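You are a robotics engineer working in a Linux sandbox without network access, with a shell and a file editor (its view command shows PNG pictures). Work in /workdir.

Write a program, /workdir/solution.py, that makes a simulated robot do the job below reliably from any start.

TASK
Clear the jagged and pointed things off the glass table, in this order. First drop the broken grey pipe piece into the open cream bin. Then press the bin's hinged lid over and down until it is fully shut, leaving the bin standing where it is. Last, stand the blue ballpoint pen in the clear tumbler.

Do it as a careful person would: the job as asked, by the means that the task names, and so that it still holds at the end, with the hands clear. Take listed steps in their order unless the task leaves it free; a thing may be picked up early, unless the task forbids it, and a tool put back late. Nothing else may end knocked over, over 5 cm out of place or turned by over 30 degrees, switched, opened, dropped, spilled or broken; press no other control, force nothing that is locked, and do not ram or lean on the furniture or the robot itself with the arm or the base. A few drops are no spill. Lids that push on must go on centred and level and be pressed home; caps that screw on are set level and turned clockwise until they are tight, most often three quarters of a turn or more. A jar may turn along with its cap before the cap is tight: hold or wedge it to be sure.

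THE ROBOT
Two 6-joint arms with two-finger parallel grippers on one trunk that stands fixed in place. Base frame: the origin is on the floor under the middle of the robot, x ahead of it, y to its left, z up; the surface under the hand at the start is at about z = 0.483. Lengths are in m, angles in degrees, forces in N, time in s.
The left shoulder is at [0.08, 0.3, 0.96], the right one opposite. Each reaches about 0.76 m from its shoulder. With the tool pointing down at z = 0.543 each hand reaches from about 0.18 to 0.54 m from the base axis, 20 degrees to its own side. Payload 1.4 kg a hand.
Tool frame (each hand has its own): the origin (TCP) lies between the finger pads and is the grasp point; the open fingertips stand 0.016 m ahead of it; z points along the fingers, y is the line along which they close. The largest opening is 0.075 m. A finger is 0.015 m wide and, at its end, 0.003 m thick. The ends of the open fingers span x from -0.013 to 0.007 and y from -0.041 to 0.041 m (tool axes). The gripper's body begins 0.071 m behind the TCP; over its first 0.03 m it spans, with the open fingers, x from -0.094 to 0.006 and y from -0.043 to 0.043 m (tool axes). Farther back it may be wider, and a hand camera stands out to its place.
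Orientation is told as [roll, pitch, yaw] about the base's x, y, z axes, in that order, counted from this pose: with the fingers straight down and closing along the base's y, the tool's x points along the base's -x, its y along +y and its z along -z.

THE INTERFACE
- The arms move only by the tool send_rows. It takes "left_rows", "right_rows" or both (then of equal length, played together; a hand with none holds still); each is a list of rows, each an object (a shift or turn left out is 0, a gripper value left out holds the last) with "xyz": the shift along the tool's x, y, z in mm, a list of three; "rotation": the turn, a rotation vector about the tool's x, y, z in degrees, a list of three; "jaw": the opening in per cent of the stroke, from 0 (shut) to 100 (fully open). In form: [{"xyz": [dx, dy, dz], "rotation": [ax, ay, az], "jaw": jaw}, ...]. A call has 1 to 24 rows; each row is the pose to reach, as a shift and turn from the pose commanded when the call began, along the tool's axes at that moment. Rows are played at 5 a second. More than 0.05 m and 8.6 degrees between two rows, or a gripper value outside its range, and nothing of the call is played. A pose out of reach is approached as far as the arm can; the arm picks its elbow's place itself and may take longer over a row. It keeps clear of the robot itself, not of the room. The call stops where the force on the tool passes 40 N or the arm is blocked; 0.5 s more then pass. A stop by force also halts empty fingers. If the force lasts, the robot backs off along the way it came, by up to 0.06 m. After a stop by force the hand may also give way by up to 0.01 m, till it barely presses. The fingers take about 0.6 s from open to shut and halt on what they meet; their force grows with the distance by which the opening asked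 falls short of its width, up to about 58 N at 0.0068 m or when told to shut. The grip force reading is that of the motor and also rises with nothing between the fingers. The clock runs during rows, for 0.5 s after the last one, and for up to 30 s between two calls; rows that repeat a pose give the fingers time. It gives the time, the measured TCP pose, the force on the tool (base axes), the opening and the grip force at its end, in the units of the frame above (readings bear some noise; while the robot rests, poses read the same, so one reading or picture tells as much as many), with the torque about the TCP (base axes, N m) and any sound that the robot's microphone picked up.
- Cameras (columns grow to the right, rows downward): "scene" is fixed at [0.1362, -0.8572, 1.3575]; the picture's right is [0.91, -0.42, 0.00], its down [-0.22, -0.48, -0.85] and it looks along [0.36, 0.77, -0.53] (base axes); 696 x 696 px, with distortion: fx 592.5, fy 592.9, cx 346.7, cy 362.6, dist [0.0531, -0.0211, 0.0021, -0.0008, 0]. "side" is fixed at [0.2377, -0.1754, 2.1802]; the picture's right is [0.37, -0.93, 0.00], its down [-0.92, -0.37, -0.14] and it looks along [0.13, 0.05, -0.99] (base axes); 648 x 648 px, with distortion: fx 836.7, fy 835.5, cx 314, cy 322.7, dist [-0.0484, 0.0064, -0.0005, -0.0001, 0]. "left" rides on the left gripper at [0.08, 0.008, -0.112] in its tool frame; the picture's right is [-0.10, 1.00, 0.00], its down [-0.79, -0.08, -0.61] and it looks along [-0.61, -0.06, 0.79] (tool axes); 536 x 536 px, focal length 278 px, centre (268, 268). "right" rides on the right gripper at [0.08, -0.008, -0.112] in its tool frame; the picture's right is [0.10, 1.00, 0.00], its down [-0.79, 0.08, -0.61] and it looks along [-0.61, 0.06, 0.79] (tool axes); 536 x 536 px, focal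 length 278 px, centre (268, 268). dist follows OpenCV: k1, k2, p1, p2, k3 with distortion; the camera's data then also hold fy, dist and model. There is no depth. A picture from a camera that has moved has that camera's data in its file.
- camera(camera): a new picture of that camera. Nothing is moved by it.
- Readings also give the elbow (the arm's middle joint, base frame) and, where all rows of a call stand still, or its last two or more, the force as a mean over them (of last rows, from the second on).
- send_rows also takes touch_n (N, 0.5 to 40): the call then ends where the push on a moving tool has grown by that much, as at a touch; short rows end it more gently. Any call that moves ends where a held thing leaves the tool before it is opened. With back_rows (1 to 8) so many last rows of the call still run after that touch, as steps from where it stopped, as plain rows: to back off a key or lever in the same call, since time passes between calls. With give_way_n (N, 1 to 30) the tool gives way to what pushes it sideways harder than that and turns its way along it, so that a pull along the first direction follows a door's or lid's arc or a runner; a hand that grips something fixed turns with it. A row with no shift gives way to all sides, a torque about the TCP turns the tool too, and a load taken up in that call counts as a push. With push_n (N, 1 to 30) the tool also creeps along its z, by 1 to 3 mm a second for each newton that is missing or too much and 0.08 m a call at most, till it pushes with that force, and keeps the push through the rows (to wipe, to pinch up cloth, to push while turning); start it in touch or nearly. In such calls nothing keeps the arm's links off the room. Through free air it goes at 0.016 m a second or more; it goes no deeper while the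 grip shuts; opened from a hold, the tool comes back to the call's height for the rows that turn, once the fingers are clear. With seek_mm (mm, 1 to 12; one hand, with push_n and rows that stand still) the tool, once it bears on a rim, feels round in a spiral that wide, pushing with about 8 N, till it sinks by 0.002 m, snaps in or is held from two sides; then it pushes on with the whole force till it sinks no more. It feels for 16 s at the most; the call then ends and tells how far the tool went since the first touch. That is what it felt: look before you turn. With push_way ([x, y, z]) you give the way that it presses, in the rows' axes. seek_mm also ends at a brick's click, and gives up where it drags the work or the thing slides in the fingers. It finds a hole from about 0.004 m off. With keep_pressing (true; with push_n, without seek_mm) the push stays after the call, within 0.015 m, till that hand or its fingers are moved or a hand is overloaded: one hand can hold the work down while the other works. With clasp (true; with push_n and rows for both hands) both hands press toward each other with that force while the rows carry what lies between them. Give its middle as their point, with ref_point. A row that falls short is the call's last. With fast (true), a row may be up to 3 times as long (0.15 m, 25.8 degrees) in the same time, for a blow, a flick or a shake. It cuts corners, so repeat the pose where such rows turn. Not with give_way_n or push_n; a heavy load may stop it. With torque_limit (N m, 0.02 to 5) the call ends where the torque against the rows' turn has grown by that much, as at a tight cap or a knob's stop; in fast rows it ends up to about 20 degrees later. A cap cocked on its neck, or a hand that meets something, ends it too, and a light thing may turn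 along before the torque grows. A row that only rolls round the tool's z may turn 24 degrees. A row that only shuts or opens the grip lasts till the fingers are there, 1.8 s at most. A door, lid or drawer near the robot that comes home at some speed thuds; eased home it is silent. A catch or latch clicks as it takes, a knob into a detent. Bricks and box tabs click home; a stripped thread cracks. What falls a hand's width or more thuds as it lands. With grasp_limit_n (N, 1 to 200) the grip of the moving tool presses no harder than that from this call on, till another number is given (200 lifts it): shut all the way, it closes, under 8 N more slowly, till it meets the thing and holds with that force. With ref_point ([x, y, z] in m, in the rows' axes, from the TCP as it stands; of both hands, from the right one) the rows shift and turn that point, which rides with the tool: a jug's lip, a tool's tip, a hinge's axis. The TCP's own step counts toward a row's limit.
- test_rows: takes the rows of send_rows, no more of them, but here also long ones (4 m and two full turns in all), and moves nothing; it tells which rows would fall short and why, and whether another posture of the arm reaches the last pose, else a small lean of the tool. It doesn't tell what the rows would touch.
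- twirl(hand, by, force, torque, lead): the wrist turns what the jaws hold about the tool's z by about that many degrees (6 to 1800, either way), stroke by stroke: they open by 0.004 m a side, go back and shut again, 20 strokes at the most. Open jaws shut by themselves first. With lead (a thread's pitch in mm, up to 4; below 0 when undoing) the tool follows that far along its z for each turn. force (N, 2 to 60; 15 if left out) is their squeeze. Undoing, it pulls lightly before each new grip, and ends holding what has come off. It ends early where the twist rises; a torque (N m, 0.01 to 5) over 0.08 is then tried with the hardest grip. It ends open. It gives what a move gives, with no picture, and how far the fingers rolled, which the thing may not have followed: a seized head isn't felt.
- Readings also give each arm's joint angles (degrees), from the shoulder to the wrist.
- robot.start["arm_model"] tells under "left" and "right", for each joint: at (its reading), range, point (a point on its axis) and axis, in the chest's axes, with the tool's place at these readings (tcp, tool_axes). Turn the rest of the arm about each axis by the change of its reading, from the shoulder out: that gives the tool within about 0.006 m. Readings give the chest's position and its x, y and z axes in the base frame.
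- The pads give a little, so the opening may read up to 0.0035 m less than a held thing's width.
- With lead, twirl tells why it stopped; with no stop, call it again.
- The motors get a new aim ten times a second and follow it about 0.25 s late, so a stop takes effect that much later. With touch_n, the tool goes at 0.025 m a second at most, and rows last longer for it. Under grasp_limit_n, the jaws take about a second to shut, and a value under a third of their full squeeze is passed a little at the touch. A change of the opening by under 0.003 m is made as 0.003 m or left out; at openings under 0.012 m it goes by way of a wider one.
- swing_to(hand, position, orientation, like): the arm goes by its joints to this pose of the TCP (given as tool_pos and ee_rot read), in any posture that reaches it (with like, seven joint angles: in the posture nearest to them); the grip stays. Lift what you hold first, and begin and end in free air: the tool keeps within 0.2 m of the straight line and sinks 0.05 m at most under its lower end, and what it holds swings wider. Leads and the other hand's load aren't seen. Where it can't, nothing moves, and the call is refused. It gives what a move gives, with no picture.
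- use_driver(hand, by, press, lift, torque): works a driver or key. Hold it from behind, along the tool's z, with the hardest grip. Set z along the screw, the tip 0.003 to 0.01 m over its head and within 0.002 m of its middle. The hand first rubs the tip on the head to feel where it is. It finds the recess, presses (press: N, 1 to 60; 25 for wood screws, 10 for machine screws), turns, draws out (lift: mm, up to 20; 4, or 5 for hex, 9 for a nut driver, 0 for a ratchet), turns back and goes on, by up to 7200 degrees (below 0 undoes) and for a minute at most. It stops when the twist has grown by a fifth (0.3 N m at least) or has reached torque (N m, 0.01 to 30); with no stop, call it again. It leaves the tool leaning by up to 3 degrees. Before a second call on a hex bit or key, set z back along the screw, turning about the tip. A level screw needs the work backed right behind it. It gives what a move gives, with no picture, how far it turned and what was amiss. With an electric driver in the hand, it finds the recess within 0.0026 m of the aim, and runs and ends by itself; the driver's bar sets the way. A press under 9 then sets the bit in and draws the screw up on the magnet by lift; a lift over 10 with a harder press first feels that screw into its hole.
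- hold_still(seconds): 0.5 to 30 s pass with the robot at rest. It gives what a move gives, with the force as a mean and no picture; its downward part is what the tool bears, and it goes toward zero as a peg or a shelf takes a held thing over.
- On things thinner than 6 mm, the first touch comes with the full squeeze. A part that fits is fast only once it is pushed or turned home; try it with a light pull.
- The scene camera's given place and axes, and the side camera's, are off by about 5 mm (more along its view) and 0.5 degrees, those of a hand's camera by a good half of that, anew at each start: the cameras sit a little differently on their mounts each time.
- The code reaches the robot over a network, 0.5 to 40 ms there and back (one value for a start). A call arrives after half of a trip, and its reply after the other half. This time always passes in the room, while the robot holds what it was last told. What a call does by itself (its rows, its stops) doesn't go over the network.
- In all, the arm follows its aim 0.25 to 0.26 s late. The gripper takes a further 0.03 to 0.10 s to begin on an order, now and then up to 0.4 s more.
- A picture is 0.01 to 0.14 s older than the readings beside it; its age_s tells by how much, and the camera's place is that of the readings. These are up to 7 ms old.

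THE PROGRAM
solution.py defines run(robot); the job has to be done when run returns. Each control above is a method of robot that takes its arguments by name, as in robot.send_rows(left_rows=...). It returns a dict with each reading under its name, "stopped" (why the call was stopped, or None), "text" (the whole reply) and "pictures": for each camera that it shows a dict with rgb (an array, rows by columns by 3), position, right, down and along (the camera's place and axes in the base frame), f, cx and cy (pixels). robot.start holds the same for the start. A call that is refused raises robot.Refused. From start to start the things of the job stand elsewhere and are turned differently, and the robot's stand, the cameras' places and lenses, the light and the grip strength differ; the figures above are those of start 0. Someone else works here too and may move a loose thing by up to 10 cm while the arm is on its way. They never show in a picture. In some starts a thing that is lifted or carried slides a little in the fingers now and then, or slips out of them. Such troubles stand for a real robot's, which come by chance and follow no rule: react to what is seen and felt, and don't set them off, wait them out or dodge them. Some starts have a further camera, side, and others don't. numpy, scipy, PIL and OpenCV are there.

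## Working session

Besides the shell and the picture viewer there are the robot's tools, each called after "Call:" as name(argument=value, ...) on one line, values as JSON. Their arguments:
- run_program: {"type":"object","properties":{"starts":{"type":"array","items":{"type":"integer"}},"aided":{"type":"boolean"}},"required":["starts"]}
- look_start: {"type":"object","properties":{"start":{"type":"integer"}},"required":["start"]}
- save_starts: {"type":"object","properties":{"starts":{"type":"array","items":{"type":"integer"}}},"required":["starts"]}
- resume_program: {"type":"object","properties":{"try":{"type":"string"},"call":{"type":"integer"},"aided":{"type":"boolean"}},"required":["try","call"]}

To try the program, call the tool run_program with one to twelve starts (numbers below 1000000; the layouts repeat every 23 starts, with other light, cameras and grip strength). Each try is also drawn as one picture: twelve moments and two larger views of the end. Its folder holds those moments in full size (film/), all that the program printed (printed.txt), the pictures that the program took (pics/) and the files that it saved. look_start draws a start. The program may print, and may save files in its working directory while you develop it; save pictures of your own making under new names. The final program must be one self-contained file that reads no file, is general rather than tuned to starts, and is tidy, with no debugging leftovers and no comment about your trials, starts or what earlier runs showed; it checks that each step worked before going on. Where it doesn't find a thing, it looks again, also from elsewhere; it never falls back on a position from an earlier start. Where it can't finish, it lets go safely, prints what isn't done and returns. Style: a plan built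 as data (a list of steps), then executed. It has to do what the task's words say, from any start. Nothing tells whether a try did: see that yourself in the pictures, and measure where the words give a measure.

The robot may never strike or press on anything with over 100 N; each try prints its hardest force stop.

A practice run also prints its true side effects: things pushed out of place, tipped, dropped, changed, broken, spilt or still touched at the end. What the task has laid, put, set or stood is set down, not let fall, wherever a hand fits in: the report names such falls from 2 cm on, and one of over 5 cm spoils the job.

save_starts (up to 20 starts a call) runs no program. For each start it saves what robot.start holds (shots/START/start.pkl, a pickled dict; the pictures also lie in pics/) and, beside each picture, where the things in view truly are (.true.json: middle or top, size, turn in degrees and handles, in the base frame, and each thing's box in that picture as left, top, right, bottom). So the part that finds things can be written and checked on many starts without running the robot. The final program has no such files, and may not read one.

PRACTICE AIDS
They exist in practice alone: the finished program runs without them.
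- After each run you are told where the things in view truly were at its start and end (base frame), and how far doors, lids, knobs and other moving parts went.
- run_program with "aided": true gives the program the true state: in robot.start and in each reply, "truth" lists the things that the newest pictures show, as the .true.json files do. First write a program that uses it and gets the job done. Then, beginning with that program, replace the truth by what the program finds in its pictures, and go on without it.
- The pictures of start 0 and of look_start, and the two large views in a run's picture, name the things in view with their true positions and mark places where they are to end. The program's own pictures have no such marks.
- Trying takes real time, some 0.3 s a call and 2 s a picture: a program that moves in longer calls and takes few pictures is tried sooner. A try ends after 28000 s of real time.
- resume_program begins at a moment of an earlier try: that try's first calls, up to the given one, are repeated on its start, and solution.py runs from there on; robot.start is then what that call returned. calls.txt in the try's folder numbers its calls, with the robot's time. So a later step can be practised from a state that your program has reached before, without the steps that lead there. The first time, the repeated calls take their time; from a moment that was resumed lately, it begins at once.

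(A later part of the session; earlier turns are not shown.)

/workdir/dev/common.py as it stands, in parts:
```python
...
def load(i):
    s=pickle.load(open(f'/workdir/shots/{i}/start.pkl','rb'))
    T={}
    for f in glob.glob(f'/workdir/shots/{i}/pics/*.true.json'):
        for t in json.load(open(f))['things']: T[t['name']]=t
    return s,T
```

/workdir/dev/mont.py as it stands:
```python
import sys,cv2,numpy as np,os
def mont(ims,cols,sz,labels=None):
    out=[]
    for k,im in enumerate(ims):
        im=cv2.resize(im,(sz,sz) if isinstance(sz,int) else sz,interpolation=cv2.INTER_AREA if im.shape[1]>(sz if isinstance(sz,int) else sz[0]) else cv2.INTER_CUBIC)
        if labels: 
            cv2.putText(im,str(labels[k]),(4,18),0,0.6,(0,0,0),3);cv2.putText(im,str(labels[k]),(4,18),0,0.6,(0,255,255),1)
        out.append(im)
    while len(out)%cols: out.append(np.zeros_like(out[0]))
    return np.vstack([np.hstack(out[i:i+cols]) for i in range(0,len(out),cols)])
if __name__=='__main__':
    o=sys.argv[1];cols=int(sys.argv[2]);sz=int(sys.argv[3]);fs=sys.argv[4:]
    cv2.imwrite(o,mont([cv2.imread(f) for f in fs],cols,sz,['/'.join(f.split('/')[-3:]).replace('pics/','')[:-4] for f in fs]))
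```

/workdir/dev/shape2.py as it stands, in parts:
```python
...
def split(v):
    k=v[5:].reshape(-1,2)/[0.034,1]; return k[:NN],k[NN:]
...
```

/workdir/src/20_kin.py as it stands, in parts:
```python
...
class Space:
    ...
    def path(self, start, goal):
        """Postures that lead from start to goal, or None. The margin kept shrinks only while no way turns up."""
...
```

```bash
cd /workdir; ls runs/030_start46016 runs/030_start46016/pics runs/030_start46016/film; cat runs/030_start46016/calls.txt | cut -c1-160 | head -80
```

```text
runs/030_start46016:
calls.txt
film
film.png
pics
printed.txt
solution.py

runs/030_start46016/film:
00_0s.png
01_22s.png
02_44s.png
03_68s.png
04_81s.png
05_102s.png
06_118s.png
07_139s.png
08_154s.png
09_189s.png
10_240s.png
11_253s.png

runs/030_start46016/pics:
000_left.json
000_left.png
000_right.json
000_right.png
000_scene.json
000_scene.png
000_side.json
000_side.png
001_scene.json
001_scene.png
002_side.json
002_side.png
009_right.json
009_right.png
018_scene.json
018_scene.png
019_side.json
019_side.png
027_right.json
027_right.png
030_right.json
030_right.png
032_right.json
032_right.png
038_scene.json
038_scene.png
039_side.json
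039_side.png
043_scene.json
043_scene.png
044_side.json
044_side.png
051_scene.json
051_scene.png
052_side.json
052_side.png
053_scene.json
053_scene.png
054_side.json
054_side.png
063_scene.json
063_scene.png
064_side.json
064_side.png
076_scene.json
076_scene.png
077_side.json
077_side.png
078_scene.json
078_scene.png
079_side.json
079_side.png
084_left.json
084_left.png
089_left.json
089_left.png
093_left.json
093_left.png
103_scene.json
103_scene.png
104_side.json
104_side.png
110_right.json
110_right.png
113_right.json
113_right.png
116_right.json
116_right.png
119_right.json
119_right.png
130_scene.json
130_scene.png
131_side.json
131_side.png
1 0.1 s camera
2 0.3 s camera
3 14.8 s send_rows
4 16.1 s send_rows
5 21.8 s send_rows
6 24.9 s send_rows
7 25.0 s camera
8 25.9 s send_rows
9 32.0 s send_rows
10 37.4 s send_rows
11 42.7 s send_rows
12 44.5 s send_rows
13 44.5 s camera
14 44.6 s camera
15 57.0 s send_rows
16 62.7 s send_rows
17 68.1 s send_rows
18 72.8 s send_rows
19 72.9 s camera
20 74.3 s send_rows
21 74.3 s camera
22 75.7 s send_rows
23 75.8 s camera
24 77.2 s send_rows
25 78.4 s send_rows
26 79.5 s send_rows
27 81.3 s send_rows
28 81.3 s camera
29 81.5 s camera
30 88.9 s send_rows
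31 93.4 s send_rows
32 93.5 s camera
33 93.6 s camera
34 96.5 s send_rows
35 102.1 s send_rows
36 107.5 s send_rows
37 108.6 s send_rows
38 108.7 s camera
39 108.8 s camera
40 111.3 s camera
41 111.5 s camera
42 113.6 s send_rows
43 117.6 s send_rows
44 122.9 s send_rows
45 124.9 s send_rows
46 126.4 s send_rows
47 131.0 s send_rows
48 131.0 s camera
49 131.1 s camera
50 133.1 s send_rows
51 138.6 s send_rows
52 139.5 s send_rows
53 141.7 s send_rows
54 143.8 s send_rows
55 145.4 s send_rows
56 146.5 s send_rows
57 152.2 s send_rows
58 153.3 s send_rows
59 153.3 s camera
60 153.5 s camera
61 153.9 s camera
62 154.0 s camera
63 169.7 s send_rows
64 175.1 s send_rows
65 176.6 s send_rows
66 176.7 s camera
67 178.2 s send_rows
68 178.9 s send_rows
69 179.7 s send_rows
70 179.7 s camera
71 181.3 s send_rows
72 182.1 s send_rows
73 182.8 s send_rows
74 182.9 s camera
75 184.5 s send_rows
76 185.5 s send_rows
77 187.6 s send_rows
78 188.8 s send_rows
79 190.9 s send_rows
80 192.1 s send_rows
```

```bash
cd /workdir; cat src/80_job.py
```

```text
# ---------------------------------------------------------------- the job

FIXED_DOUBT, HAND_DOUBT = (0.004, 0.4), (0.008, 3.5)
WORK_AREA = (0.16, -0.42), (0.62, 0.28)
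BIN_AREA = (0.3, -0.55), (0.8, 0.3)
# Strips of the table, each told by its two ends, that a hand's camera looks over when a thing is missing.
OVERVIEWS = [[(0.34, -0.25), (0.34, 0.1)], [(0.46, -0.08), (0.46, 0.2)], [(0.23, -0.3), (0.23, 0.1)],
             [(0.2, 0.12), (0.55, 0.12)], [(0.2, -0.35), (0.4, -0.35)], [(0.56, -0.08), (0.56, 0.15)]]
IN_A_GLASS = np.array([0.02, 0.02, 0.004, 8, 8, 8])  # how a standing pen may shift and turn in a fit
ARM_ERROR = 0.045  # how far a hand may truly be from where it is read
CAMERA_TILTS = (-7, 0, 7)
LID_SHUT = 6  # angle up to which a pressed lid looks shut


def best(options, complaint):
    """The option with the highest merit, without that merit."""
    merit, *choice = max(options, key=lambda option: option[0])
    DBG('best', merit, complaint)
    if merit < 0:
        raise Trouble(complaint)
    return choice


@dataclass
class Load:
    """What a hand holds: the thing's pose in the tool frame, how it lay, and how often work with it went wrong."""
    arm: Arm
    shape: object
    held: Pose
    lay: Pose
    setbacks: int = 0


class Job:
    """What is known of the table, and the skills that the plan calls on."""

    def __init__(self, robot):
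        self.robot = robot
        self.fixed = [name for name in robot.start['pictures'] if name not in ('left', 'right')]
        self.arms = [Arm(robot, side, self.fixed) for side in ('left', 'right')]
        self.bin = None
        self.places, self.doubted = {}, {}
        self.load = None
        self.left_at = {}
        self.thud = self.lid_pressed = False

    def other(self, arm):
        return next(a for a in self.arms if a is not arm)

    # ---- moving

    def room(self, arm, ignore=(), alone=False):
        """The arm's space. Alone, it takes the other arm to be at rest."""
        other = self.other(arm)
        solids = SURROUNDINGS + [balls(*other.balls(other.rest if alone else None))]
        if self.bin and DRUM not in ignore:
            solids += self.bin.body() + self.bin.cover(self.bin.lid)
        solids += [shape.solid(pose) for shape, pose in self.places.items() if shape not in ignore]
        return Space(arm.linkage, solids, arm.shape(), arm.shunned)

    def travel(self, arm, posture):
        if np.abs(posture - arm.posture).max() > 3:
            way = self.room(arm).path(arm.posture, posture)
            if way is None:
                raise Trouble(f'the {arm.side} arm has no free way')
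            arm.follow(way)

    def go(self, arm, pose):
        self.travel(arm, arm.linkage.postures([pose])[0])

    def park(self, arm):
        self.travel(arm, arm.rest)

    def clear_hands(self):
        """Parks the empty hands; what is held stays over the table."""
        for arm in sorted(self.arms, key=lambda a: -a.moved_at):
            if not (self.load and self.load.arm is arm):
                self.park(arm)

    # ---- looking

    def view(self, camera):
        """A new picture, with what the robot covers left out."""
        reply = self.robot.camera(camera=camera)
        DBG_TRUTH(reply)
        view = View(reply['pictures'][camera], FIXED_DOUBT if camera in self.fixed else HAND_DOUBT)
        for arm in self.arms:
            if arm.side == camera:
                for corners in hand_hulls(arm.opening):
                    view.hide(arm.pose.place(corners))
            elif camera in self.fixed:
                view.hide_balls(*arm.balls())
        return view

    def fixed_views(self):
        return [self.view(camera) for camera in self.fixed]

    def find_bin(self, views):
        foot = agreed(DRUM, [search(DRUM, view, *BIN_AREA, DRUM.rests) for view in views])
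        if foot and self.bin and self.bin.lid < LID_OPEN:
            self.bin = replace(self.bin, foot=foot.p)
        elif foot:
            fronts = np.arange(0, 360, 4.0)
            scores = lid_scores([Bin(foot.p, front) for front in fronts], views)
            if max(scores) > 0.3:
                self.bin = Bin(foot.p, fronts[np.argmax(scores)])
            DBG('bin', foot.p, fronts[np.argmax(scores)], max(scores), DBG_ERR(DRUM, foot))

    def find(self, shape, views):
        seen = [search(shape, view, *WORK_AREA, shape.rests) for view in views]
        if shape.upsets and not agreed(shape, seen, strictness=2):
            seen = [one + search(shape, view, *WORK_AREA, shape.upsets) for one, view in zip(seen, views)]
        place = agreed(shape, seen)
        DBG('find', shape.name, place and place.p, place and DBG_ERR(shape, place))
        if place:
            self.places[shape] = place
        return place

    def glance(self, shapes):
        """Finds the bin and the things with the fixed cameras. Gives the things that they miss."""
        views = self.fixed_views()
        self.find_bin(views)
        if not self.bin:
            return shapes
        for view, corners in itertools.product(views, self.bin.hulls()):
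            view.hide(corners)
        return [shape for shape in shapes if not self.find(shape, views)]

    def seek(self, *wanted):
        """Looks for the things, if need be with the arms aside. Gives those that don't turn up.

        A hand's camera looks for those that are missing, or that seem to lie where a close look missed them.
        """
        missing = self.glance(wanted)
        if not self.bin:
            for arm in self.arms:
                arm.follow([arm.posture, np.r_[arm.posture[0], arm.rest[1:]], arm.rest])
        elif missing:
            self.clear_hands()
        missing = missing and self.glance(missing)
        if not self.bin:
            raise Trouble('the bin is not in sight')
        doubted, self.doubted = self.doubted, {}
        unsure = [s for s in wanted if s in missing or s in doubted and self.places[s].near(doubted[s], 0.02, 15)]
        for strip in OVERVIEWS:
            if unsure:
                view = self.view(self.look_from_above(strip).side)
                unsure = [shape for shape in unsure if not self.find(shape, [view])]
        return [shape for shape in missing if shape in unsure]

    def survey(self, shape):
        """Finds the bin, the tumbler and the thing."""
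        missing = self.seek(TUMBLER, shape)
        if missing:
            raise Trouble(' and '.join(f'the {thing.name}' for thing in missing) + ' could not be found')

    def look_from_above(self, spots):
        """Brings the hand that suits best to where it has these spots of the table in view. Gives its arm."""
        targets = np.array([(x, y, TABLE) for x, y in spots])
        pose, arm = best([(*viewpoint(self.room(arm, alone=True), arm.mount, targets, 0.34, [(UP, 0, 10)]), arm)
                          for arm in self.arms], 'no hand can look there')
        self.park(self.other(arm))
        arm.grip(STROKE)
        self.go(arm, pose)
        return arm

    def look_closely(self, arm, shape, view, tilts=(0,)):
        """Finds the thing near its known place in the arm's view and learns the arm's bias from it. Gives the true eye.

        From afar the camera's own tilt counts for much, so the search begins anew from each of the tilts.
        """
        last = self.places[shape]
        eyes = [arm.true_pose @ arm.mount @ Pose(np.zeros(3), turn([a, b, 0])) for a in tilts for b in tilts]
        rests = [rest for rest in shape.rests + shape.upsets if rest.near(last, 9, 20)]
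        area = last.p[:2] - ARM_ERROR, last.p[:2] + ARM_ERROR
        sightings = [s for eye in eyes for s in search(shape, view, *area, rests, eye)]
        seen = max(sightings, key=lambda s: s.score, default=None)
        DBG('close', shape.name, len(eyes), np.sort([s.score for s in sightings])[::-1][:4])
        if not seen or seen.score < shape.close_by or not seen.pose.near(last, ARM_ERROR, 20):
            self.doubted[shape] = last
            raise Trouble(f'the {shape.name} is no longer where it was seen')
        DBG_DRAW(shape, view, seen)
        self.places[shape] = Pose(last.p, seen.pose.R)
        eye = seen.eye.shifted(last.p - seen.pose.p)
        arm.note_eye(eye)
        DBG('  moved', 1000 * (seen.pose.p - last.p), 'bias', 1000 * arm.bias.p, turn_of(arm.bias.R), DBG_ERR(shape, seen.pose))
        return eye

    # ---- taking and leaving things

    def approach(self, shape, choose):
        """Brings the hand that suits best, guided by its camera, to just short of its grasp."""
        grasp, arm = best([(*choose(arm), arm) for arm in self.arms], f'no hand can get at the {shape.name}')
        DBG('grasp', arm.side, grasp.tool.p, grasp.opening, (self.places[shape] @ grasp.tool).R[:, 2], arm.linkage.postures([self.places[shape] @ grasp.tool]))
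        self.park(self.other(arm))
        arm.grip(grasp.opening)
        self.go(arm, first_look(self.room(arm), self.places[shape] @ grasp.tool, grasp.opening))
        arm.way_out = arm.told
        for back in (0.07, 0.04, 0.015):
            former = arm.bias
            self.look_closely(arm, shape, self.view(arm.side))
            if former is not NO_BIAS and not arm.bias.near(former, 0.025, 10):
                raise Trouble(f'the {shape.name} has moved')
            arm.reach((self.places[shape] @ grasp.tool).backed(back))
        return arm, grasp

    def lift(self, arm, shape, grasp):
        """Shuts the fingers on the thing and lifts it."""
        arm.grip(0)
        self.load = Load(arm, shape, grasp.held, arm.pose @ grasp.held)
        self.check_grip()
        arm.load = load_balls(shape, self.load.held)
        self.places.pop(shape)
        arm.withdraw(arm.pose.shifted(0.06 * UP))
        arm.way_out = None
        self.check_grip()
        DBG_SNAP(self, arm.side)

    def check_grip(self):
        if self.load.arm.opening < self.load.shape.thinnest:
            raise Trouble(f'the {self.load.shape.name} is not between the fingers')

    def let_go(self, opening):
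        load, self.load = self.load, None
        self.left_at[load.shape] = (load.arm.true_pose @ load.held).p
        load.arm.load = load.arm.load[:0]
        load.arm.grip(opening)

    def lay_down(self):
        """Lays what is held at a roomy spot of the table, or else back where it lay."""
        arm, held = self.load.arm, self.load.held
        self.park(self.other(arm))
        self.glance([TUMBLER])
        source = self.load.lay @ held.inverse()
        merit, pose = free_spot(self.room(arm), source, load_balls(self.load.shape, held))
        pose = pose if merit > 0 else source
        self.go(arm, pose.shifted(0.06 * UP))
        arm.way_out = arm.told
        arm.line(pose.shifted(0.01 * UP), 0.01)
        arm.press(-UP, 2)
        self.let_go(0.04)
        self.back_out()

    def back_out(self):
        for arm in self.arms:
            way_out, arm.way_out = arm.way_out, None
            if way_out:
                arm.withdraw(way_out)

    def recover(self):
        """Takes the hands out of the way after a setback. At its second one, what is held is laid down again."""
        for arm in self.arms:
            if np.abs(arm.posture - arm.rest).max() > 10:
                arm.shunned.append(arm.posture)
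        if self.load and self.load.arm.opening < self.load.shape.thinnest:
            self.let_go(0.04)
        self.back_out()
        if self.load:
            self.load.setbacks += 1
            if self.load.setbacks > 1:
                self.lay_down()
        self.clear_hands()

    def wind_up(self):
        if self.load:
            self.lay_down()
        self.clear_hands()

    # ---- the pipe piece

    def take_pipe(self):
        def choose(arm):
            room = self.room(arm, [PIPE], alone=True)
            merit, grasp = pipe_grasp(room, self.places[PIPE])
            return (merit if merit < 0 else min(merit, 1.2 * drop_pose(room, self.bin, grasp.held)[0])), grasp

        if self.load:
            return self.check_grip()
        self.survey(PIPE)
        arm, grasp = self.approach(PIPE, choose)
        arm.line(arm.told.backed(-0.015), 0.006)
        DBG_SNAP(self, arm.side)
        self.lift(arm, PIPE, grasp)

    def drop_pipe(self):
        arm, aimed_at = self.load.arm, np.zeros(3)
        for _ in range(3):
            self.glance([])
            if np.linalg.norm(self.bin.foot - aimed_at) < 0.025:
                self.check_grip()
                self.let_go(STROKE)
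                self.thud = 'thud' in arm.reply['text']
                DBG_SNAP(self, arm.side)
                return
            aimed_at = self.bin.foot
            over_bin = drop_pose(self.room(arm), self.bin, self.load.held)
            self.go(arm, *best([over_bin], 'the pipe piece cannot be brought over the bin'))
            DBG_SNAP(self, arm.side)
        raise Trouble('the bin does not keep its place')

    def left_over(self, shape, place, radius):
        """Whether the thing was within that radius of the place, seen from above, when it last left the fingers."""
        return not self.load and shape in self.left_at and np.linalg.norm((self.left_at[shape] - place)[:2]) < radius

    def pipe_is_in_bin(self):
        """Whether it fell at the bin's mouth and was heard to land in it, or else is nowhere on the table."""
        if not (self.bin and self.left_over(PIPE, self.bin.foot, DRUM.radius + 0.05)):
            return False
        self.clear_hands()
        return self.thud or bool(self.seek(PIPE))

    # ---- the lid

    def lid_angle(self):
        angles = np.r_[0, 3, 6, 10:LID_OPEN:6, LID_OPEN]
        scores = lid_scores([replace(self.bin, lid=angle) for angle in angles], self.fixed_views())
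        DBG('lid', np.round(scores, 2), DBG_LID())
        return angles[np.argmax(scores)]

    def push_lid(self, first, last):
        stroke, arm = best([(*lid_stroke(self.room(arm, [DRUM], alone=True), self.bin, first, last), arm)
                            for arm in self.arms], 'no hand can get at the lid')
        DBG('stroke', arm.side, first, last, arm.linkage.postures([stroke[0], stroke[-1]]))
        self.park(self.other(arm))
        arm.grip(0)
        self.go(arm, stroke[0])
        arm.way_out = arm.told
        self.bin = replace(self.bin, lid=last)
        arm.play(stroke)
        if last == 0:
            arm.press(-UP, 8)
            self.lid_pressed = True
        arm.withdraw(arm.pose.shifted(0.05 * self.bin.lid_pose(last).R[:, 2]))
        self.park(arm)

    def shut_lid(self):
        """Pushes the lid over, a stretch at a time, and presses it home."""
        self.glance([])
        self.lid_pressed = False
        for _ in range(4):
            self.bin = replace(self.bin, lid=self.lid_angle())
            self.push_lid(self.bin.lid + 13, 0 if self.bin.lid < 55 else self.bin.lid - 45)
            if self.lid_pressed:
                return
        raise Trouble('the lid does not come down')

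    def lid_is_shut(self):
        return self.lid_pressed and self.lid_angle() <= LID_SHUT

    # ---- the pen

    def take_pen(self):
        if self.load:
            return self.check_grip()
        self.survey(PEN)
        arm, grasp = self.approach(PEN, lambda arm: pen_grasp(
            self.room(arm, [PEN, TUMBLER], alone=True), self.places[PEN], self.places[TUMBLER]))
        arm.line(arm.told.backed(-0.009), 0.006)
        beyond = arm.feel_table()
        DBG('beyond', 1000 * beyond)
        if np.linalg.norm(beyond) > 0.007:
            goal = arm.true_pose.shifted(beyond + 0.008 * UP)
            arm.withdraw(arm.pose.shifted(0.015 * UP))
            arm.reach(goal)
            arm.press(-UP, 3)
        arm.grip(0.018)
        arm.press(-UP, 3)
        DBG_SNAP(self, arm.side)
        self.lift(arm, PEN, grasp)

    def watch(self, watcher):
        """The watcher's view, placed by the tumbler and told in the frame of the other tool as that is read."""
        view = self.view(watcher.side)
        eye = self.look_closely(watcher, TUMBLER, view, CAMERA_TILTS)
        view.settle(self.other(watcher).pose.inverse() @ eye)
        return view

    def locate_pen(self, views):
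        """Learns from such views the holding arm's bias and the pen's swing in the fingers. Tells if they show it."""
        arm, held = self.load.arm, self.load.held
        grip = np.array([held.inverse().p[0], 0, 0])

        def swung(angle):
            axes = turn([0, angle, 0]) @ held.R
            return Pose(held.place(grip) - axes @ grip, axes)

        ends, scores = triangulate(HELD_PEN, views, [swung(angle) for angle in range(-42, 43, 6)], ARM_ERROR)
        DBG_DUMP(views, held, arm.pose)
        DBG('  pen', np.array(scores), arm.pose.R @ unit(ends[1] - ends[0]), DBG_ERR(PEN, arm.pose @ Pose(ends.mean(0), axes_from([0, 1, 0], ends[1] - ends[0])[:, [2, 0, 1]])))
        if sum(scores) < 1.6 * PEN.chance:
            return False
        swing = axes_from([0, 1, 0], ends[1] - ends[0]) @ axes_from([0, 1, 0], held.R[:, 0]).T
        self.load.held = swung(turn_of(swing)[1])
        arm.bias = Pose(arm.pose.R @ (ends.mean(0) - self.load.held.p), np.eye(3))
        arm.load = load_balls(PEN, self.load.held)
        DBG('  swing', turn_of(self.load.held.R @ held.R.T)[1], 'bias', 1000 * arm.bias.p)
        return True

    def insertion(self, like=None):
        return insertion(self.room(self.load.arm, [TUMBLER]), self.places[TUMBLER], self.load.held, like)

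    def watch_posts(self, watcher, track):
        """The merit of two poses, well apart, from which the watcher sees the pen over the tumbler, and the poses."""
        arm, tumbler, pen = self.load.arm, self.places[TUMBLER], track[0] @ self.load.held
        room = self.room(watcher, [TUMBLER], alone=True)
        room.solids.append(balls(*arm.balls(arm.linkage.postures(track), loaded=False)))
        targets = np.array([tumbler.p, tumbler.p + TUMBLER.height * UP, pen.p, track[0].p])

        def post(*wishes):
            merit, pose = viewpoint(room, watcher.mount, targets, 0.22, wishes, [TUMBLER.solid(tumbler)])
            return merit, pose, unit(pen.p - (pose @ watcher.mount).p)

        merit, beside, sight = post((track[0].R[:, 1], 0, 30), (UP, 60, 90))
        second_merit, across, second_sight = post((sight, 70, 90), (pen.R[:, 0], 45, 90))
        DBG('posts', merit, second_merit, sight, second_sight, np.degrees(np.arccos(min(1, sight @ second_sight))))
        return (min(merit, second_merit) if abs(sight @ second_sight) < 0.87 else -1), across, beside

    def watched_insertion(self, watcher):
        """The track into the tumbler, from whichever side suits both hands best, and the watcher's two posts."""
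        handiest = self.insertion()[1][0].R
        options = [(-1,)]
        for spin in (0, 40, -40, 80, -80, 130, -130, 180):
            merit, track = self.insertion(turn(spin * UP) @ handiest)
            watch_merit, *posts = self.watch_posts(watcher, track) if merit > 0 else (-1,)
            DBG('  side', spin, merit, watch_merit)
            if watch_merit > 0:
                options.append((merit + watch_merit, track, *posts))
        return best(options, 'the pen cannot be brought into the tumbler in view of the other hand')

    def stand_pen(self):
        """Lowers the pen into the tumbler by stages, guided by the other hand's camera."""
        arm = self.load.arm
        watcher = self.other(arm)
        self.park(watcher)
        self.glance([TUMBLER])
        watcher.grip(STROKE)
        track, across, beside = self.watched_insertion(watcher)
        DBG('insertion', arm.linkage.postures(track[::2]), (track[0] @ self.load.held).R[:, 0])
        self.go(arm, track[0])
        self.go(watcher, across)
        first_view = self.watch(watcher)
        self.go(watcher, beside)
        for stage in range(3):
            self.check_grip()
            if self.locate_pen([first_view, self.watch(watcher)]):
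                track, = best([self.insertion(track[0].R)], 'the pen cannot be brought into the tumbler')
            elif stage < 2:
                raise Trouble('the pen is not seen over the tumbler')
            arm.reach(track[stage], 0.004)
            arm.way_out = arm.way_out or arm.told
        self.let_go(0.035)
        arm.withdraw(arm.pose.shifted(track[3].p - track[2].p))
        self.places[PEN] = Pose(self.places[TUMBLER].p + 0.1 * UP, turn([0, 90, 0]))

    def pen_leans(self, views):
        middle = self.places[TUMBLER].p[:2]
        area = middle - 0.02, middle + 0.02
        seen = [search(STOOD_PEN, view, *area, STOOD_PEN.rests, give=IN_A_GLASS) for view in views]
        DBG('leans', [np.array([s.score for s in one[:3]]) for one in seen])
        pen = agreed(STOOD_PEN, seen)
        DBG('  ', pen and pen.R[:, 0], pen and DBG_ERR(PEN, pen))
        return pen is not None and abs(pen.R[2, 0]) > 0.6

    def pen_is_in_tumbler(self):
        if not (TUMBLER in self.places and self.left_over(PEN, self.places[TUMBLER].p, 2 * TUMBLER.radius)):
            return False
        self.clear_hands()
        if self.pen_leans(self.fixed_views()):
            return True
        arm = self.look_from_above([self.places[TUMBLER].p[:2]])
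        view = self.view(arm.side)
        view.settle(self.look_closely(arm, TUMBLER, view, CAMERA_TILTS))
        return self.pen_leans([view])

    def hands_are_clear(self):
        return not self.load and all(np.abs(arm.posture - arm.rest).max() < 10 for arm in self.arms)


# ---------------------------------------------------------------- the plan

@dataclass
class Step:
    """The actions are run in turn, and tried again until the check passes."""
    name: str
    actions: tuple
    check: object
    tries: int


PLAN = [
    Step('drop the pipe piece in the bin', (Job.take_pipe, Job.drop_pipe), Job.pipe_is_in_bin, 7),
    Step("shut the bin's lid", (Job.shut_lid,), Job.lid_is_shut, 4),
    Step('stand the pen in the tumbler', (Job.take_pen, Job.stand_pen), Job.pen_is_in_tumbler, 7),
]
WIND_UP = Step('empty the hands and take them clear', (Job.wind_up,), Job.hands_are_clear, 3)


def attempt(job, action):
    """Runs the action. Gives its result, or False if it went wrong."""
    try:
        DBG('=====', action.__name__)
        return action(job)
    except (Trouble, job.robot.Refused) as trouble:
        print(f'{action.__name__}: {trouble}')
        DBG('TROUBLE', action.__name__, trouble)
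        return False


def carry_out(job, step):
    for _ in range(step.tries):
        if any(attempt(job, action) is False for action in step.actions):
            attempt(job, Job.recover)
        if attempt(job, step.check):
            return True
    return False


def run(robot):
    DBG_TRUTH(robot.start); DBG_RESUME(robot)
    job = Job(robot)
    undone = list(itertools.dropwhile(lambda step: carry_out(job, step), PLAN))
    if not carry_out(job, WIND_UP):
        undone.append(WIND_UP)
    DBG('peak MB', __import__('resource').getrusage(0).ru_maxrss // 1024, 'cpu', __import__('time').process_time())
    print('Not done: ' + '; '.join(step.name for step in undone) + '.' if undone else 'The job is done.')
```

```bash
cd /workdir; cat > dev/v2.py <<'E'
import sys,glob,json,cv2,numpy as np
sys.path.insert(0,'/workdir/dev'); from mont import mont
def proj(f,p):
    c=json.load(open(f[:-4]+'.json')); d=np.array(p)-c['position']
    x,y,z=[d@np.array(c[k]) for k in('right','down','along')]
    return int(x/z*c['f']+c['cx']),int(y/z*c['f']+c['cy']),c['f']/z
def crop(f,p,r,g=1):
    im=cv2.imread(f); u,v,k=proj(f,p); h=int(r*k); im=cv2.copyMakeBorder(im,300,300,300,300,0)
    im=im[v+300-h:v+300+h,u+300-h:u+300+h]; return (255*(im/255)**g).astype(np.uint8)
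ims=[];lab=[]
for d in sys.argv[1:]:
    side=sorted(glob.glob(d+'/pics/*_side.png'))
    for f in side[2:8]:
        ims.append(crop(f,[0.5,-0.2,0.7],0.28,0.5)); lab.append(d.split('start')[1]+' '+f.split('/')[-1][:3])
cv2.imwrite('/workdir/dev/m1.jpg',mont(ims,6,300,lab))
E
python dev/v2.py runs/030_start46016 runs/030_start46018
```

```text
(no output)
```

View /workdir/dev/m1.jpg

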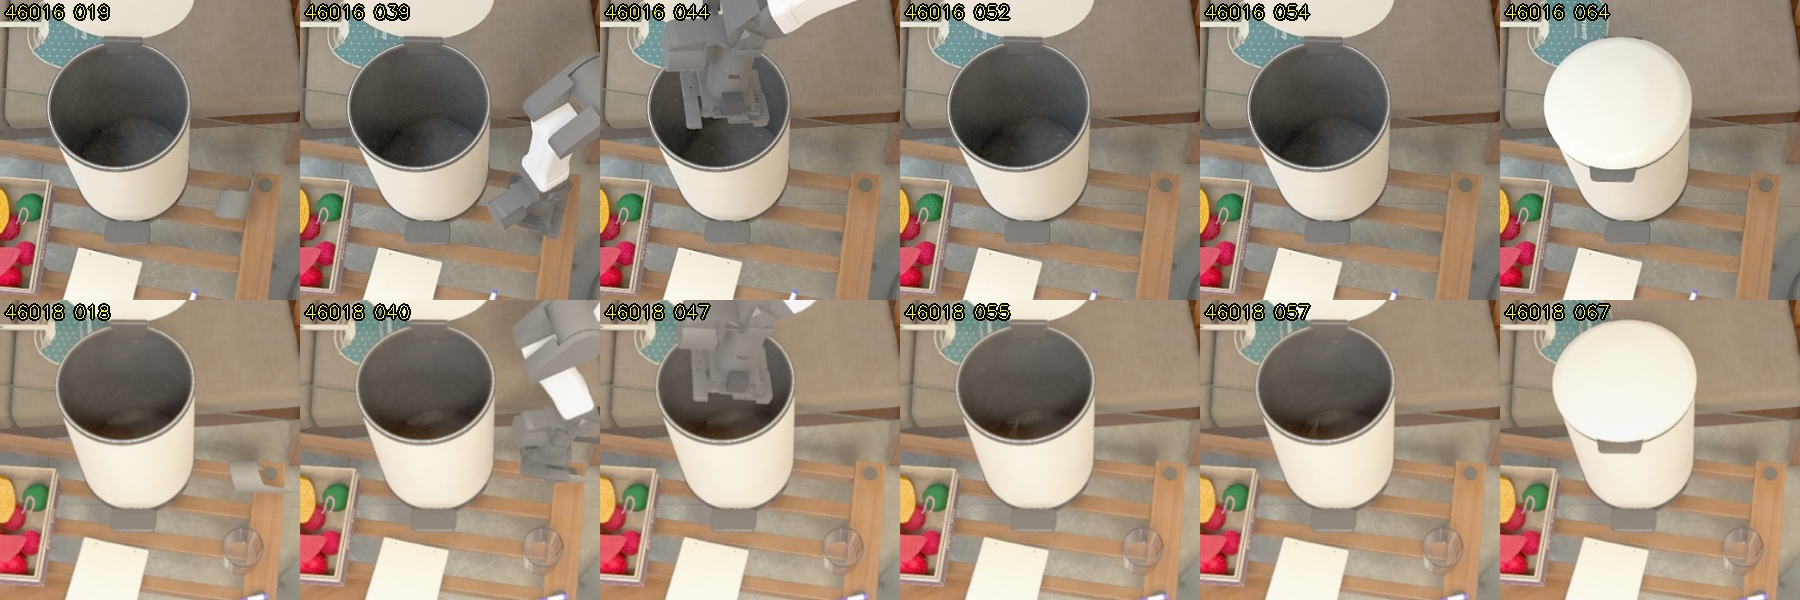

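```bash
cd /workdir; python dev/mont.py dev/m1.jpg 3 560 runs/030_start46016/film/04_81s.png runs/030_start46016/film/05_102s.png runs/030_start46016/film/06_118s.png runs/030_start46016/pics/043_scene.png runs/030_start46016/pics/051_scene.png runs/030_start46016/film/11_253s.png
```

```text
(no output)
```

View /workdir/dev/m1.jpg

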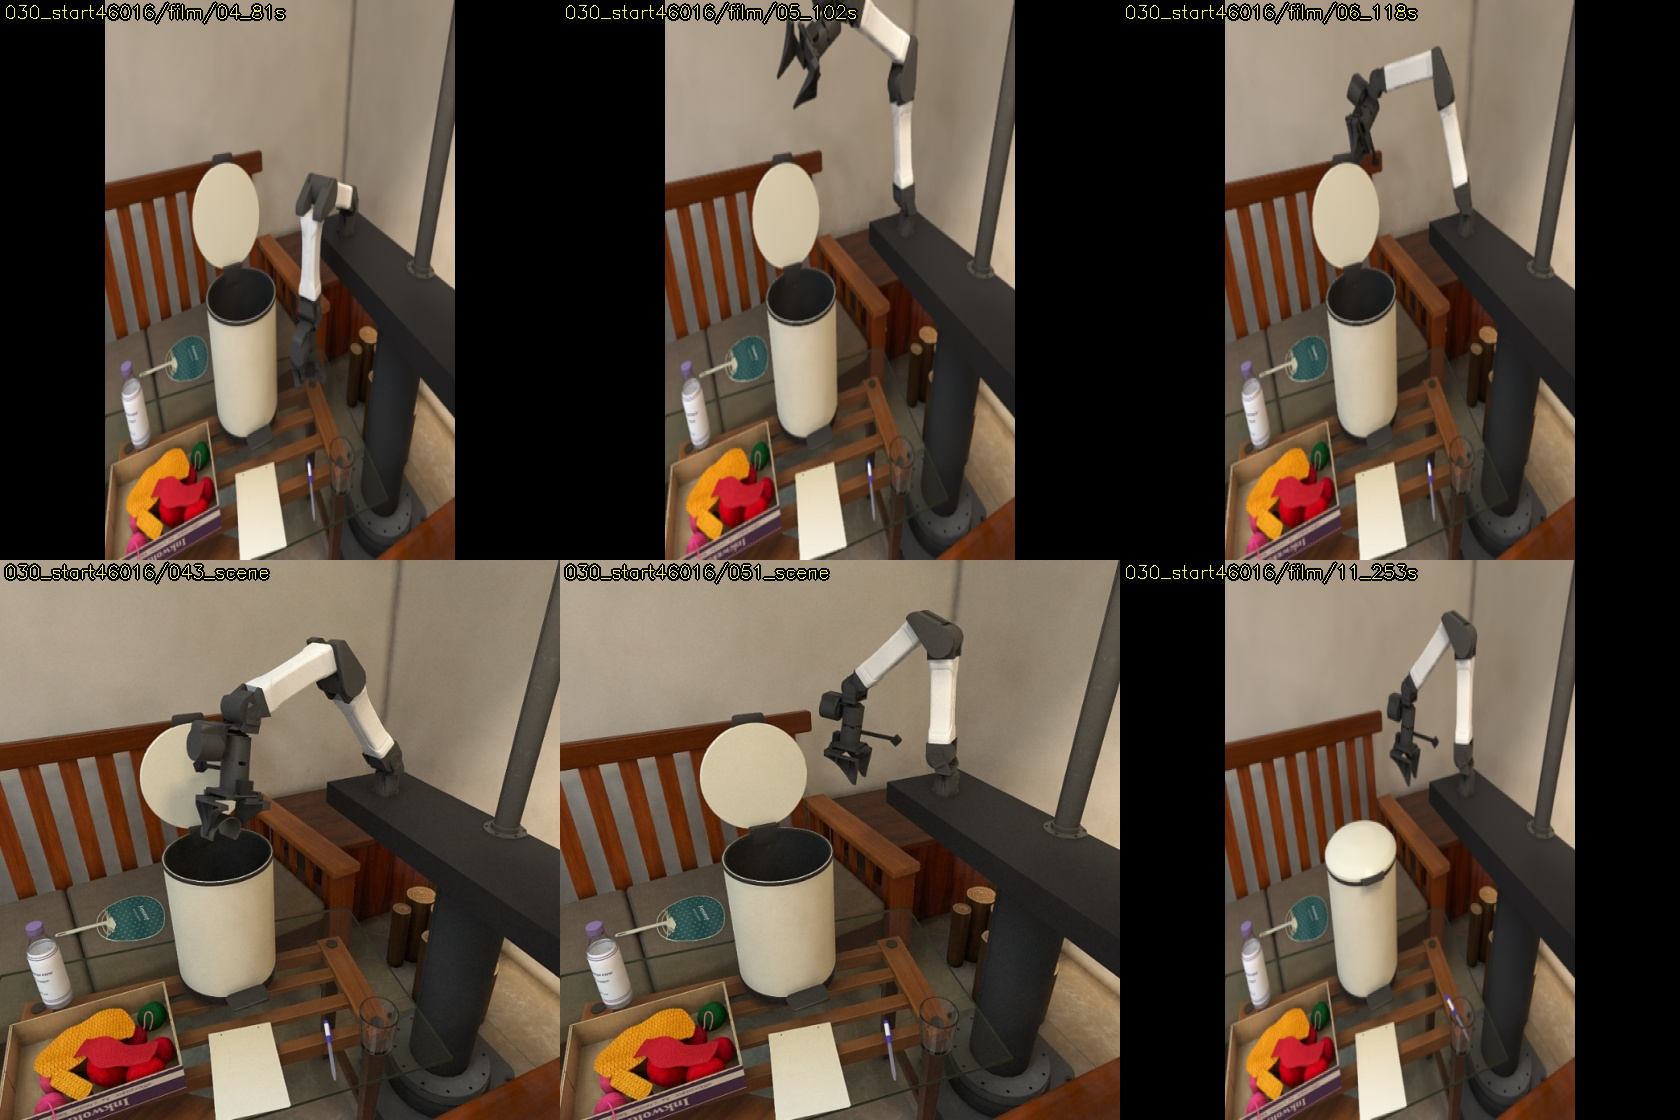

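```bash
cd /workdir; ls runs/030_start46021/pics/*.png | xargs -n1 basename | tr '\n' ' '; echo; ls runs/030_start46017/pics/*.png | xargs -n1 basename | tr '\n' ' '; echo; tail -1 runs/030_start46021/calls.txt; tail -1 runs/030_start46017/calls.txt; cat src/70_plans.py
```

```text
000_left.png 000_right.png 000_scene.png 000_side.png 001_scene.png 002_side.png 009_right.png 012_right.png 016_right.png 022_scene.png 023_side.png 027_scene.png 028_side.png 033_scene.png 034_side.png 035_scene.png 036_side.png 046_scene.png 047_side.png 060_scene.png 061_side.png 062_scene.png 063_side.png 067_left.png 070_left.png 072_left.png 082_scene.png 083_side.png 091_right.png 095_right.png 099_scene.png 100_side.png 106_right.png 110_right.png 114_scene.png 115_side.png 125_scene.png 126_side.png 131_left.png 134_left.png 136_left.png 147_scene.png 148_side.png 155_right.png 158_right.png 160_right.png 165_scene.png 166_side.png 172_right.png 175_right.png 178_right.png 182_right.png 191_scene.png 192_side.png 
000_left.png 000_right.png 000_scene.png 000_side.png 001_scene.png 002_side.png 009_right.png 011_right.png 014_right.png 020_scene.png 021_side.png 025_scene.png 026_side.png 031_scene.png 032_side.png 033_scene.png 034_side.png 044_scene.png 045_side.png 058_scene.png 059_side.png 060_scene.png 061_side.png 067_left.png 069_left.png 072_left.png 083_scene.png 084_side.png 086_scene.png 087_side.png 089_scene.png 090_side.png 102_scene.png 103_side.png 110_right.png 113_right.png 119_scene.png 120_side.png 127_right.png 130_right.png 132_right.png 142_scene.png 143_side.png 148_left.png 150_left.png 153_left.png 156_left.png 166_scene.png 167_side.png 
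162 390.8 s camera
140 318.0 s camera
# ---------------------------------------------------------------- choosing tool poses
# Each chooser tries a family of tracks and gives the best one as (merit, ...). A merit below zero can't be run.

NEARBY = 0.10  # how far short of a grasp the hand first looks
ROOMY = 0.012  # room beyond which more counts little
PEN_OPENING = 0.03
SKEWS = (0, -20, 20, -35, 35)  # angles by which the fingers may come out of line with a thing
# The arms keep out of the space round the table's free part, where furniture and other things stand.
SURROUNDINGS = [box([-0.05, -0.8, 0.3], [0.25, 0.45, 0.35]), box([0.6, -1.0, 0.3], [0.6, 0.5, 0.3]),
                box([0.5, 0.77, 0.3], [0.6, 0.5, 0.32]), box([1.18, 0, 0.3], [0.5, 0.8, 0.45])]


@dataclass
class Grasp:
    """The tool's pose in the thing's frame, the opening that it comes with, and the held thing's pose in the tool's."""
    tool: Pose
    opening: float
    held: Pose


def tracks(p, axes, *shifts):
    """Tracks that keep their axes and visit each place shifted by each of the shifts."""
    return np.stack([p + s for s in shifts], 1), np.repeat(axes[:, None], len(shifts), 1)


def easiest(ease, liking):
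    """The index of the best track and its merit. Liking, which is at most zero, only ranks those that can be run."""
    rank = np.maximum(ease + 2 * np.minimum(ease, ROOMY) + liking + 0.02, 1e-4)
    merit = np.where(ease > TIGHTEST, rank, ease - TIGHTEST - 1e-4)
    return np.argmax(merit), merit.max()


def load_balls(shape, held):
    return np.c_[held.place(shape.balls[:, :3]), shape.balls[:, 3]]


def pick_axes(closing, lean):
    """Tool axes that point down as nearly as the closing line lets them, then lean about that line."""
    z = unit(closing * closing[:, 2:] - UP)
    return axes_from(closing, z) @ turn(np.outer(lean, [0, 1, 0]))


def pick_ease(room, p, axes, opening):
    z = axes[:, :, 2]
    space = replace(room, hand=hand_balls(opening), free_of_table=range(FINGER_BALLS))
    return space.ease(*tracks(p, axes, -NEARBY * z, -0.5 * NEARBY * z, 0, 0.06 * UP))


def pipe_grasps(room, pipe, skew):
    """The best grip, with its merit, for each kind of hold. Fingers that come askew swing the pipe into line."""
    skin = pipe.place(np.vstack([PIPE.border, PIPE.skin]))
    line = turn(skew * UP) @ pipe.R
    for first, second, opening, worse in PIPE.holds():
        across = unit(first - second) @ line.T
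        level = np.flatnonzero(np.abs(across[:, 2]) < 0.4)
        pair, flip, lean = combinations(level, [-1, 1], np.arange(-48, 49, 8))
        if not len(pair):
            continue
        middle = (first + second)[pair] / 2
        p, axes = pipe.place(middle), pick_axes(across[pair] * flip[:, None], lean)
        cant = np.abs(axes[:, 2, 1])
        lowest = p[:, 2] + FINGERTIP * axes[:, 2, 2] - 0.01 * np.abs(axes[:, 2, 0]) - opening / 2 * cant
        p -= axes[:, :, 2] * np.maximum(TABLE + 0.005 - lowest, 0)[:, None]
        local = (skin - p[:, None]) @ axes
        play = np.min([hand_distance(local + back * UP, opening).min(1) for back in (0, 0.015, 0.03, 0.05)], 0)
        liking = (1.5 * np.minimum(play - 0.012, 0) - 0.0001 * np.abs(lean) - 0.01 * cant
                  - 0.05 * np.abs(middle[:, 1]) - worse)
        k, merit = easiest(np.where(play > 0.002, pick_ease(room, p, axes, opening), -1), liking)
        tool = Pose(p[k], axes[k])
        lined_up = Pose(pipe.place(middle[k]) - line @ middle[k], line)
        if not skew or min(solid(lined_up.place(PIPE.border)).min() for solid in room.solids) > 0.005:
            yield merit, Grasp(pipe.inverse() @ tool, opening, tool.inverse() @ lined_up)


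def pipe_grasp(room, pipe):
    """The best grip on the pipe; those that come askew are tried only where the others are cramped."""
    options = [(-1, None)]
    for skew in SKEWS:
        if skew == 0 or max(merit for merit, _ in options) < 0.035:
            options += [(merit * (1 - abs(skew) / 80), grasp) for merit, grasp in pipe_grasps(room, pipe, skew)]
    return max(options, key=lambda o: o[0])


def drop_pose(room, bin_, held):
    """A tool pose that has the pipe, held so, over the middle of the bin's mouth."""
    toward, tilt, spin = combinations(np.arange(0, 360, 45.0), [0, 15, 30, 45], np.arange(0, 360, 20.0))
    axes = turn(np.cross(heading(toward), UP) * tilt[:, None]) @ turn(np.outer(spin, UP)) @ TOOL_DOWN
    lowest = (held.place(PIPE.balls[:, :3]) @ axes[:, 2].T - PIPE.balls[:, 3:]).min(0)
    p = bin_.rim - axes @ held.place([0.008, 0.03, 0])
    p[:, 2] = bin_.rim[2] + 0.025 - lowest
    space = replace(room, hand=np.vstack([hand_balls(STROKE), load_balls(PIPE, held)]))
    k, merit = easiest(space.ease(*tracks(p, axes, 0)), -0.0002 * tilt)
    return merit, Pose(p[k], axes[k])


def lid_stroke(room, bin_, first, last):
    """Poses in which the shut fingertips ride on the lid's top from one angle to the other."""
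    out, aside, dip, skew, share, roll = combinations([0.15, 0.18, 0.21], [-0.05, 0, 0.05], [25, 35, 50, 70],
                                                      np.arange(0, 360, 15.0), [0, 0.5, 1], np.arange(-90, 91, 30))
    middle = (first + last) / 2
    lid = bin_.lid_pose(middle)
    pointing = (heading(skew) * np.cos(np.radians(dip))[:, None] - np.outer(np.sin(np.radians(dip)), UP)) @ lid.R.T

    def poses(angle, k):
        tip = bin_.lid_pose(angle).place(np.c_[out[k], aside[k], np.full(len(k), LID.crown)])
        z = dot(turn(np.outer(share[k] * (middle - angle), lid.R[:, 1])), pointing[k, None])
        return tip - FINGERTIP * z, axes_from(np.cross(UP, tip - room.linkage.foot), z) @ turn(np.outer(roll[k], UP))

    able, ease = np.arange(len(out)), np.ones(len(out))
    for angle in np.linspace(first, last, 5):
        solids = room.solids + bin_.body() + bin_.cover(angle)
        space = replace(room, solids=solids, hand=hand_balls(0)[FINGER_BALLS + 4:])
        ease = np.minimum(ease, space.ease(*tracks(*poses(angle, able), 0)))
        able, ease = able[ease > TIGHTEST], ease[ease > TIGHTEST]
        if not len(able):
            return -1, None
    k, merit = easiest(ease, (0.0001 * (dip - 70) + 0.05 * (out - 0.21) - 0.05 * np.abs(aside))[able])
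    angles = np.linspace(first, last, int(first - last) // 2 + 2)
    return merit, [Pose(*(a[0] for a in poses(angle, able[[k]]))) for angle in angles]


def lower_end(held):
    """The end of the held pen that is to go down: +1 for its point, -1 for its cap."""
    return -np.sign(held.inverse().p[0])


def insertion(room, tumbler, held, like=None):
    """Tool poses that have the pen, held so, over the tumbler, halfway in and standing in it, and one that backs away.

    Axes near the ones given as like are preferred.
    """
    toward, lean, spin = combinations(np.arange(0, 360, 15.0), [0, 8, 16, 23, 29], np.arange(-60, 61, 20.0))
    shaft = -lower_end(held) * held.R[:, 0]
    axes = (axes_from(np.cross(UP, heading(toward)), heading(toward) * np.tan(np.radians(lean))[:, None] + UP)
            @ turn(np.outer(spin, UP)) @ axes_from(np.cross(shaft, UP), shaft).T)
    change = 0
    if like is not None:
        axes = np.vstack([axes, turn(np.column_stack(combinations(*[[-6.0, 0, 6]] * 3))) @ like])
        change = np.linalg.norm(turn_of(axes @ like.T), axis=1)
    upward = axes @ shaft
    lean = np.degrees(np.arccos(np.minimum(upward[:, 2], 1)))
    slant = upward / upward[:, 2:] - UP
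    tip = tumbler.p + (TUMBLER.floor - 0.002) * UP - 0.45 * (TUMBLER.height - TUMBLER.floor) * slant
    p = tip - axes @ (held.p - PEN.half_length * shaft)
    entry = tumbler.p + (TUMBLER.height + 0.04) * UP - tip
    track, track_axes = tracks(p, axes, entry, 0.35 * entry, 0, 0.06 * UP - 0.05 * axes[:, :, 2])
    space = replace(room, solids=room.solids + [TUMBLER.solid(tumbler)], hand=hand_balls(0.03)[4:])
    ease = np.where(lean < 33, space.ease(track, track_axes), -1)
    k, merit = easiest(ease, -0.000015 * lean ** 2 - 0.003 * np.abs(axes[:, 2, 1]) - 0.0005 * change)
    return merit, [Pose(place, axes[k]) for place in track[k]]


def pen_grasps(room, pen, skew):
    """Grips near either end of the pen, with their merits. Fingers that come askew swing it into line as they shut."""
    cant, opening = np.arange(-20.0, 21, 5), PEN_OPENING + 0.0002 * abs(skew)
    line = turn(skew * UP) @ pen.R
    for along, flip, lean in itertools.product([-0.046, 0.04], [-1, 1], range(-40, 41, 8)):
        grip = pen.place([along, 0, 0])
        lined_up = Pose(grip - along * line[:, 0], line)
        if skew and min(solid(lined_up.place(PEN.balls[:, :3])).min() for solid in room.solids) < 0.02:
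            continue
        closing = np.outer(flip * np.cos(np.radians(cant)), line[:, 1]) + np.outer(np.sin(np.radians(cant)), UP)
        axes = pick_axes(closing, np.full(len(cant), lean))
        p = grip - axes @ [0, 0, FINGERTIP - 0.003]
        liking = -0.00005 * cant ** 2 - 0.008 * (along > 0) - 0.0001 * abs(lean) - 0.0005 * max(-8 - lean, 0)
        k, merit = easiest(pick_ease(room, p, axes, opening), liking)
        if merit > 0:
            tool = Pose(p[k], axes[k])
            yield merit, Grasp(pen.inverse() @ tool, opening, tool.inverse() @ lined_up)


def pen_grasp(room, pen, tumbler):
    """A grip from which the pen can be stood in the tumbler; failing that, any, to lay it down at a handier spot."""
    options = [(-1, None)]
    beside = replace(room, solids=room.solids + [TUMBLER.solid(tumbler)])
    for skew in SKEWS:
        if skew == 0 or max(merit for merit, _ in options) < 0.06:
            for merit, grasp in pen_grasps(beside, pen, skew):
                standing = insertion(room, tumbler, grasp.held)[0]
                merit = merit + 0.8 * min(standing, 0.069) if standing > 0 else 0.1 * merit
                options.append((merit * (1 - abs(skew) / 80), grasp))
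    return max(options, key=lambda o: o[0])


def first_look(room, grasp_pose, opening):
    """A pose some way short of the grasp, shifted aside where that gives more room."""
    shifts = np.vstack([np.zeros(3), 0.03 * heading(np.arange(0, 360, 45.0)) + 0.01 * UP])
    near = grasp_pose.backed(NEARBY)
    space = replace(room, hand=hand_balls(opening))
    ease = space.ease(*tracks(near.p + shifts, np.tile(near.R, (len(shifts), 1, 1)), 0))
    return near.shifted(shifts[easiest(ease, -0.1 * np.linalg.norm(shifts, axis=1))[0]])


def free_spot(room, source, load):
    """A tool pose that lays the load down as it lay with the tool at the source, at a roomy spot of the table."""
    x, y, spin = combinations(np.arange(0.3, 0.43, 0.04), np.arange(-0.2, 0.13, 0.04), np.arange(0, 360, 30.0))
    axes = turn(np.outer(spin, UP)) @ source.R
    middle = axes @ load[:, :3].mean(0)
    p = np.c_[x - middle[:, 0], y - middle[:, 1], np.full(len(x), source.p[2] + 0.002)]
    laid = p[:, None] + load[:, :3] @ axes.transpose(0, 2, 1)
    around = np.min([(solid(laid) - load[:, 3]).min(1) for solid in room.solids], 0)
    ease = np.minimum(pick_ease(room, p, axes, 0.04), around)
    k, merit = easiest(ease, 0.2 * np.minimum(around - 0.1, 0))
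    return merit, Pose(p[k], axes[k])


def viewpoint(room, mount, targets, distance, wishes, glass=()):
    """A tool pose whose camera has the targets in free view beside the fingers, from about that far.

    Each wish is a line and the least and greatest angle that the line of sight should make with it.
    The glass solids are in the way of the arm, but not of the view.
    """
    toward, dip, far, roll = combinations(np.arange(0, 360, 15.0), np.arange(10, 90, 12.0),
                                          distance * np.array([1, 1.25, 1.5]), np.arange(0, 360, 30.0))
    ray = heading(toward) * np.cos(np.radians(dip))[:, None] - np.outer(np.sin(np.radians(dip)), UP)
    eye = np.mean(targets, 0) - ray * far[:, None]
    camera = axes_from(np.cross(UP, ray), ray) @ turn(np.outer(roll, UP)) @ turn([-24, 0, 0])
    axes = camera @ mount.R.T
    p = eye - axes @ mount.p
    ease = replace(room, solids=[*room.solids, *glass]).ease(*tracks(p, axes, 0)) - 0.008
    able = ease > TIGHTEST
    lines = np.linspace(eye[able, None], targets, 9)[1:-2]
    blocked = np.zeros(len(eye))
    blocked[able] = np.clip(0.02 - np.min([solid(lines).min(0) for solid in room.solids], 0), 0, 0.04).sum(1)
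    x, y, z = np.moveaxis((targets - eye[:, None]) @ camera, -1, 0)
    fingers = np.interp(np.abs(x / z), [0.08, 0.14, 0.4, 0.9], [0.1, -0.27, -0.27, 0.15])
    outside = np.maximum.reduce([np.abs(x / z) - 0.85, -y / z - 0.85, y / z - fingers, 0 * z]).sum(1)
    askew = 0
    for line, least, greatest in wishes:
        angle = np.degrees(np.arccos(np.minimum(np.abs(ray @ line), 1)))
        askew = askew + (angle - np.clip(angle, least, greatest)) ** 2
    k, merit = easiest(ease, -0.3 * blocked - 0.02 * outside - 0.04 * (far - distance) - 0.000012 * askew)
    return merit, Pose(p[k], axes[k])
```

```bash
cd /workdir; d=runs/030_start46021/pics; python dev/mont.py dev/m1.jpg 4 480 $d/091_right.png $d/095_right.png $d/106_right.png $d/110_right.png $d/155_right.png $d/158_right.png $d/160_right.png $d/172_right.png $d/175_right.png $d/178_right.png $d/182_right.png $d/191_scene.png
```

```text
(no output)
```

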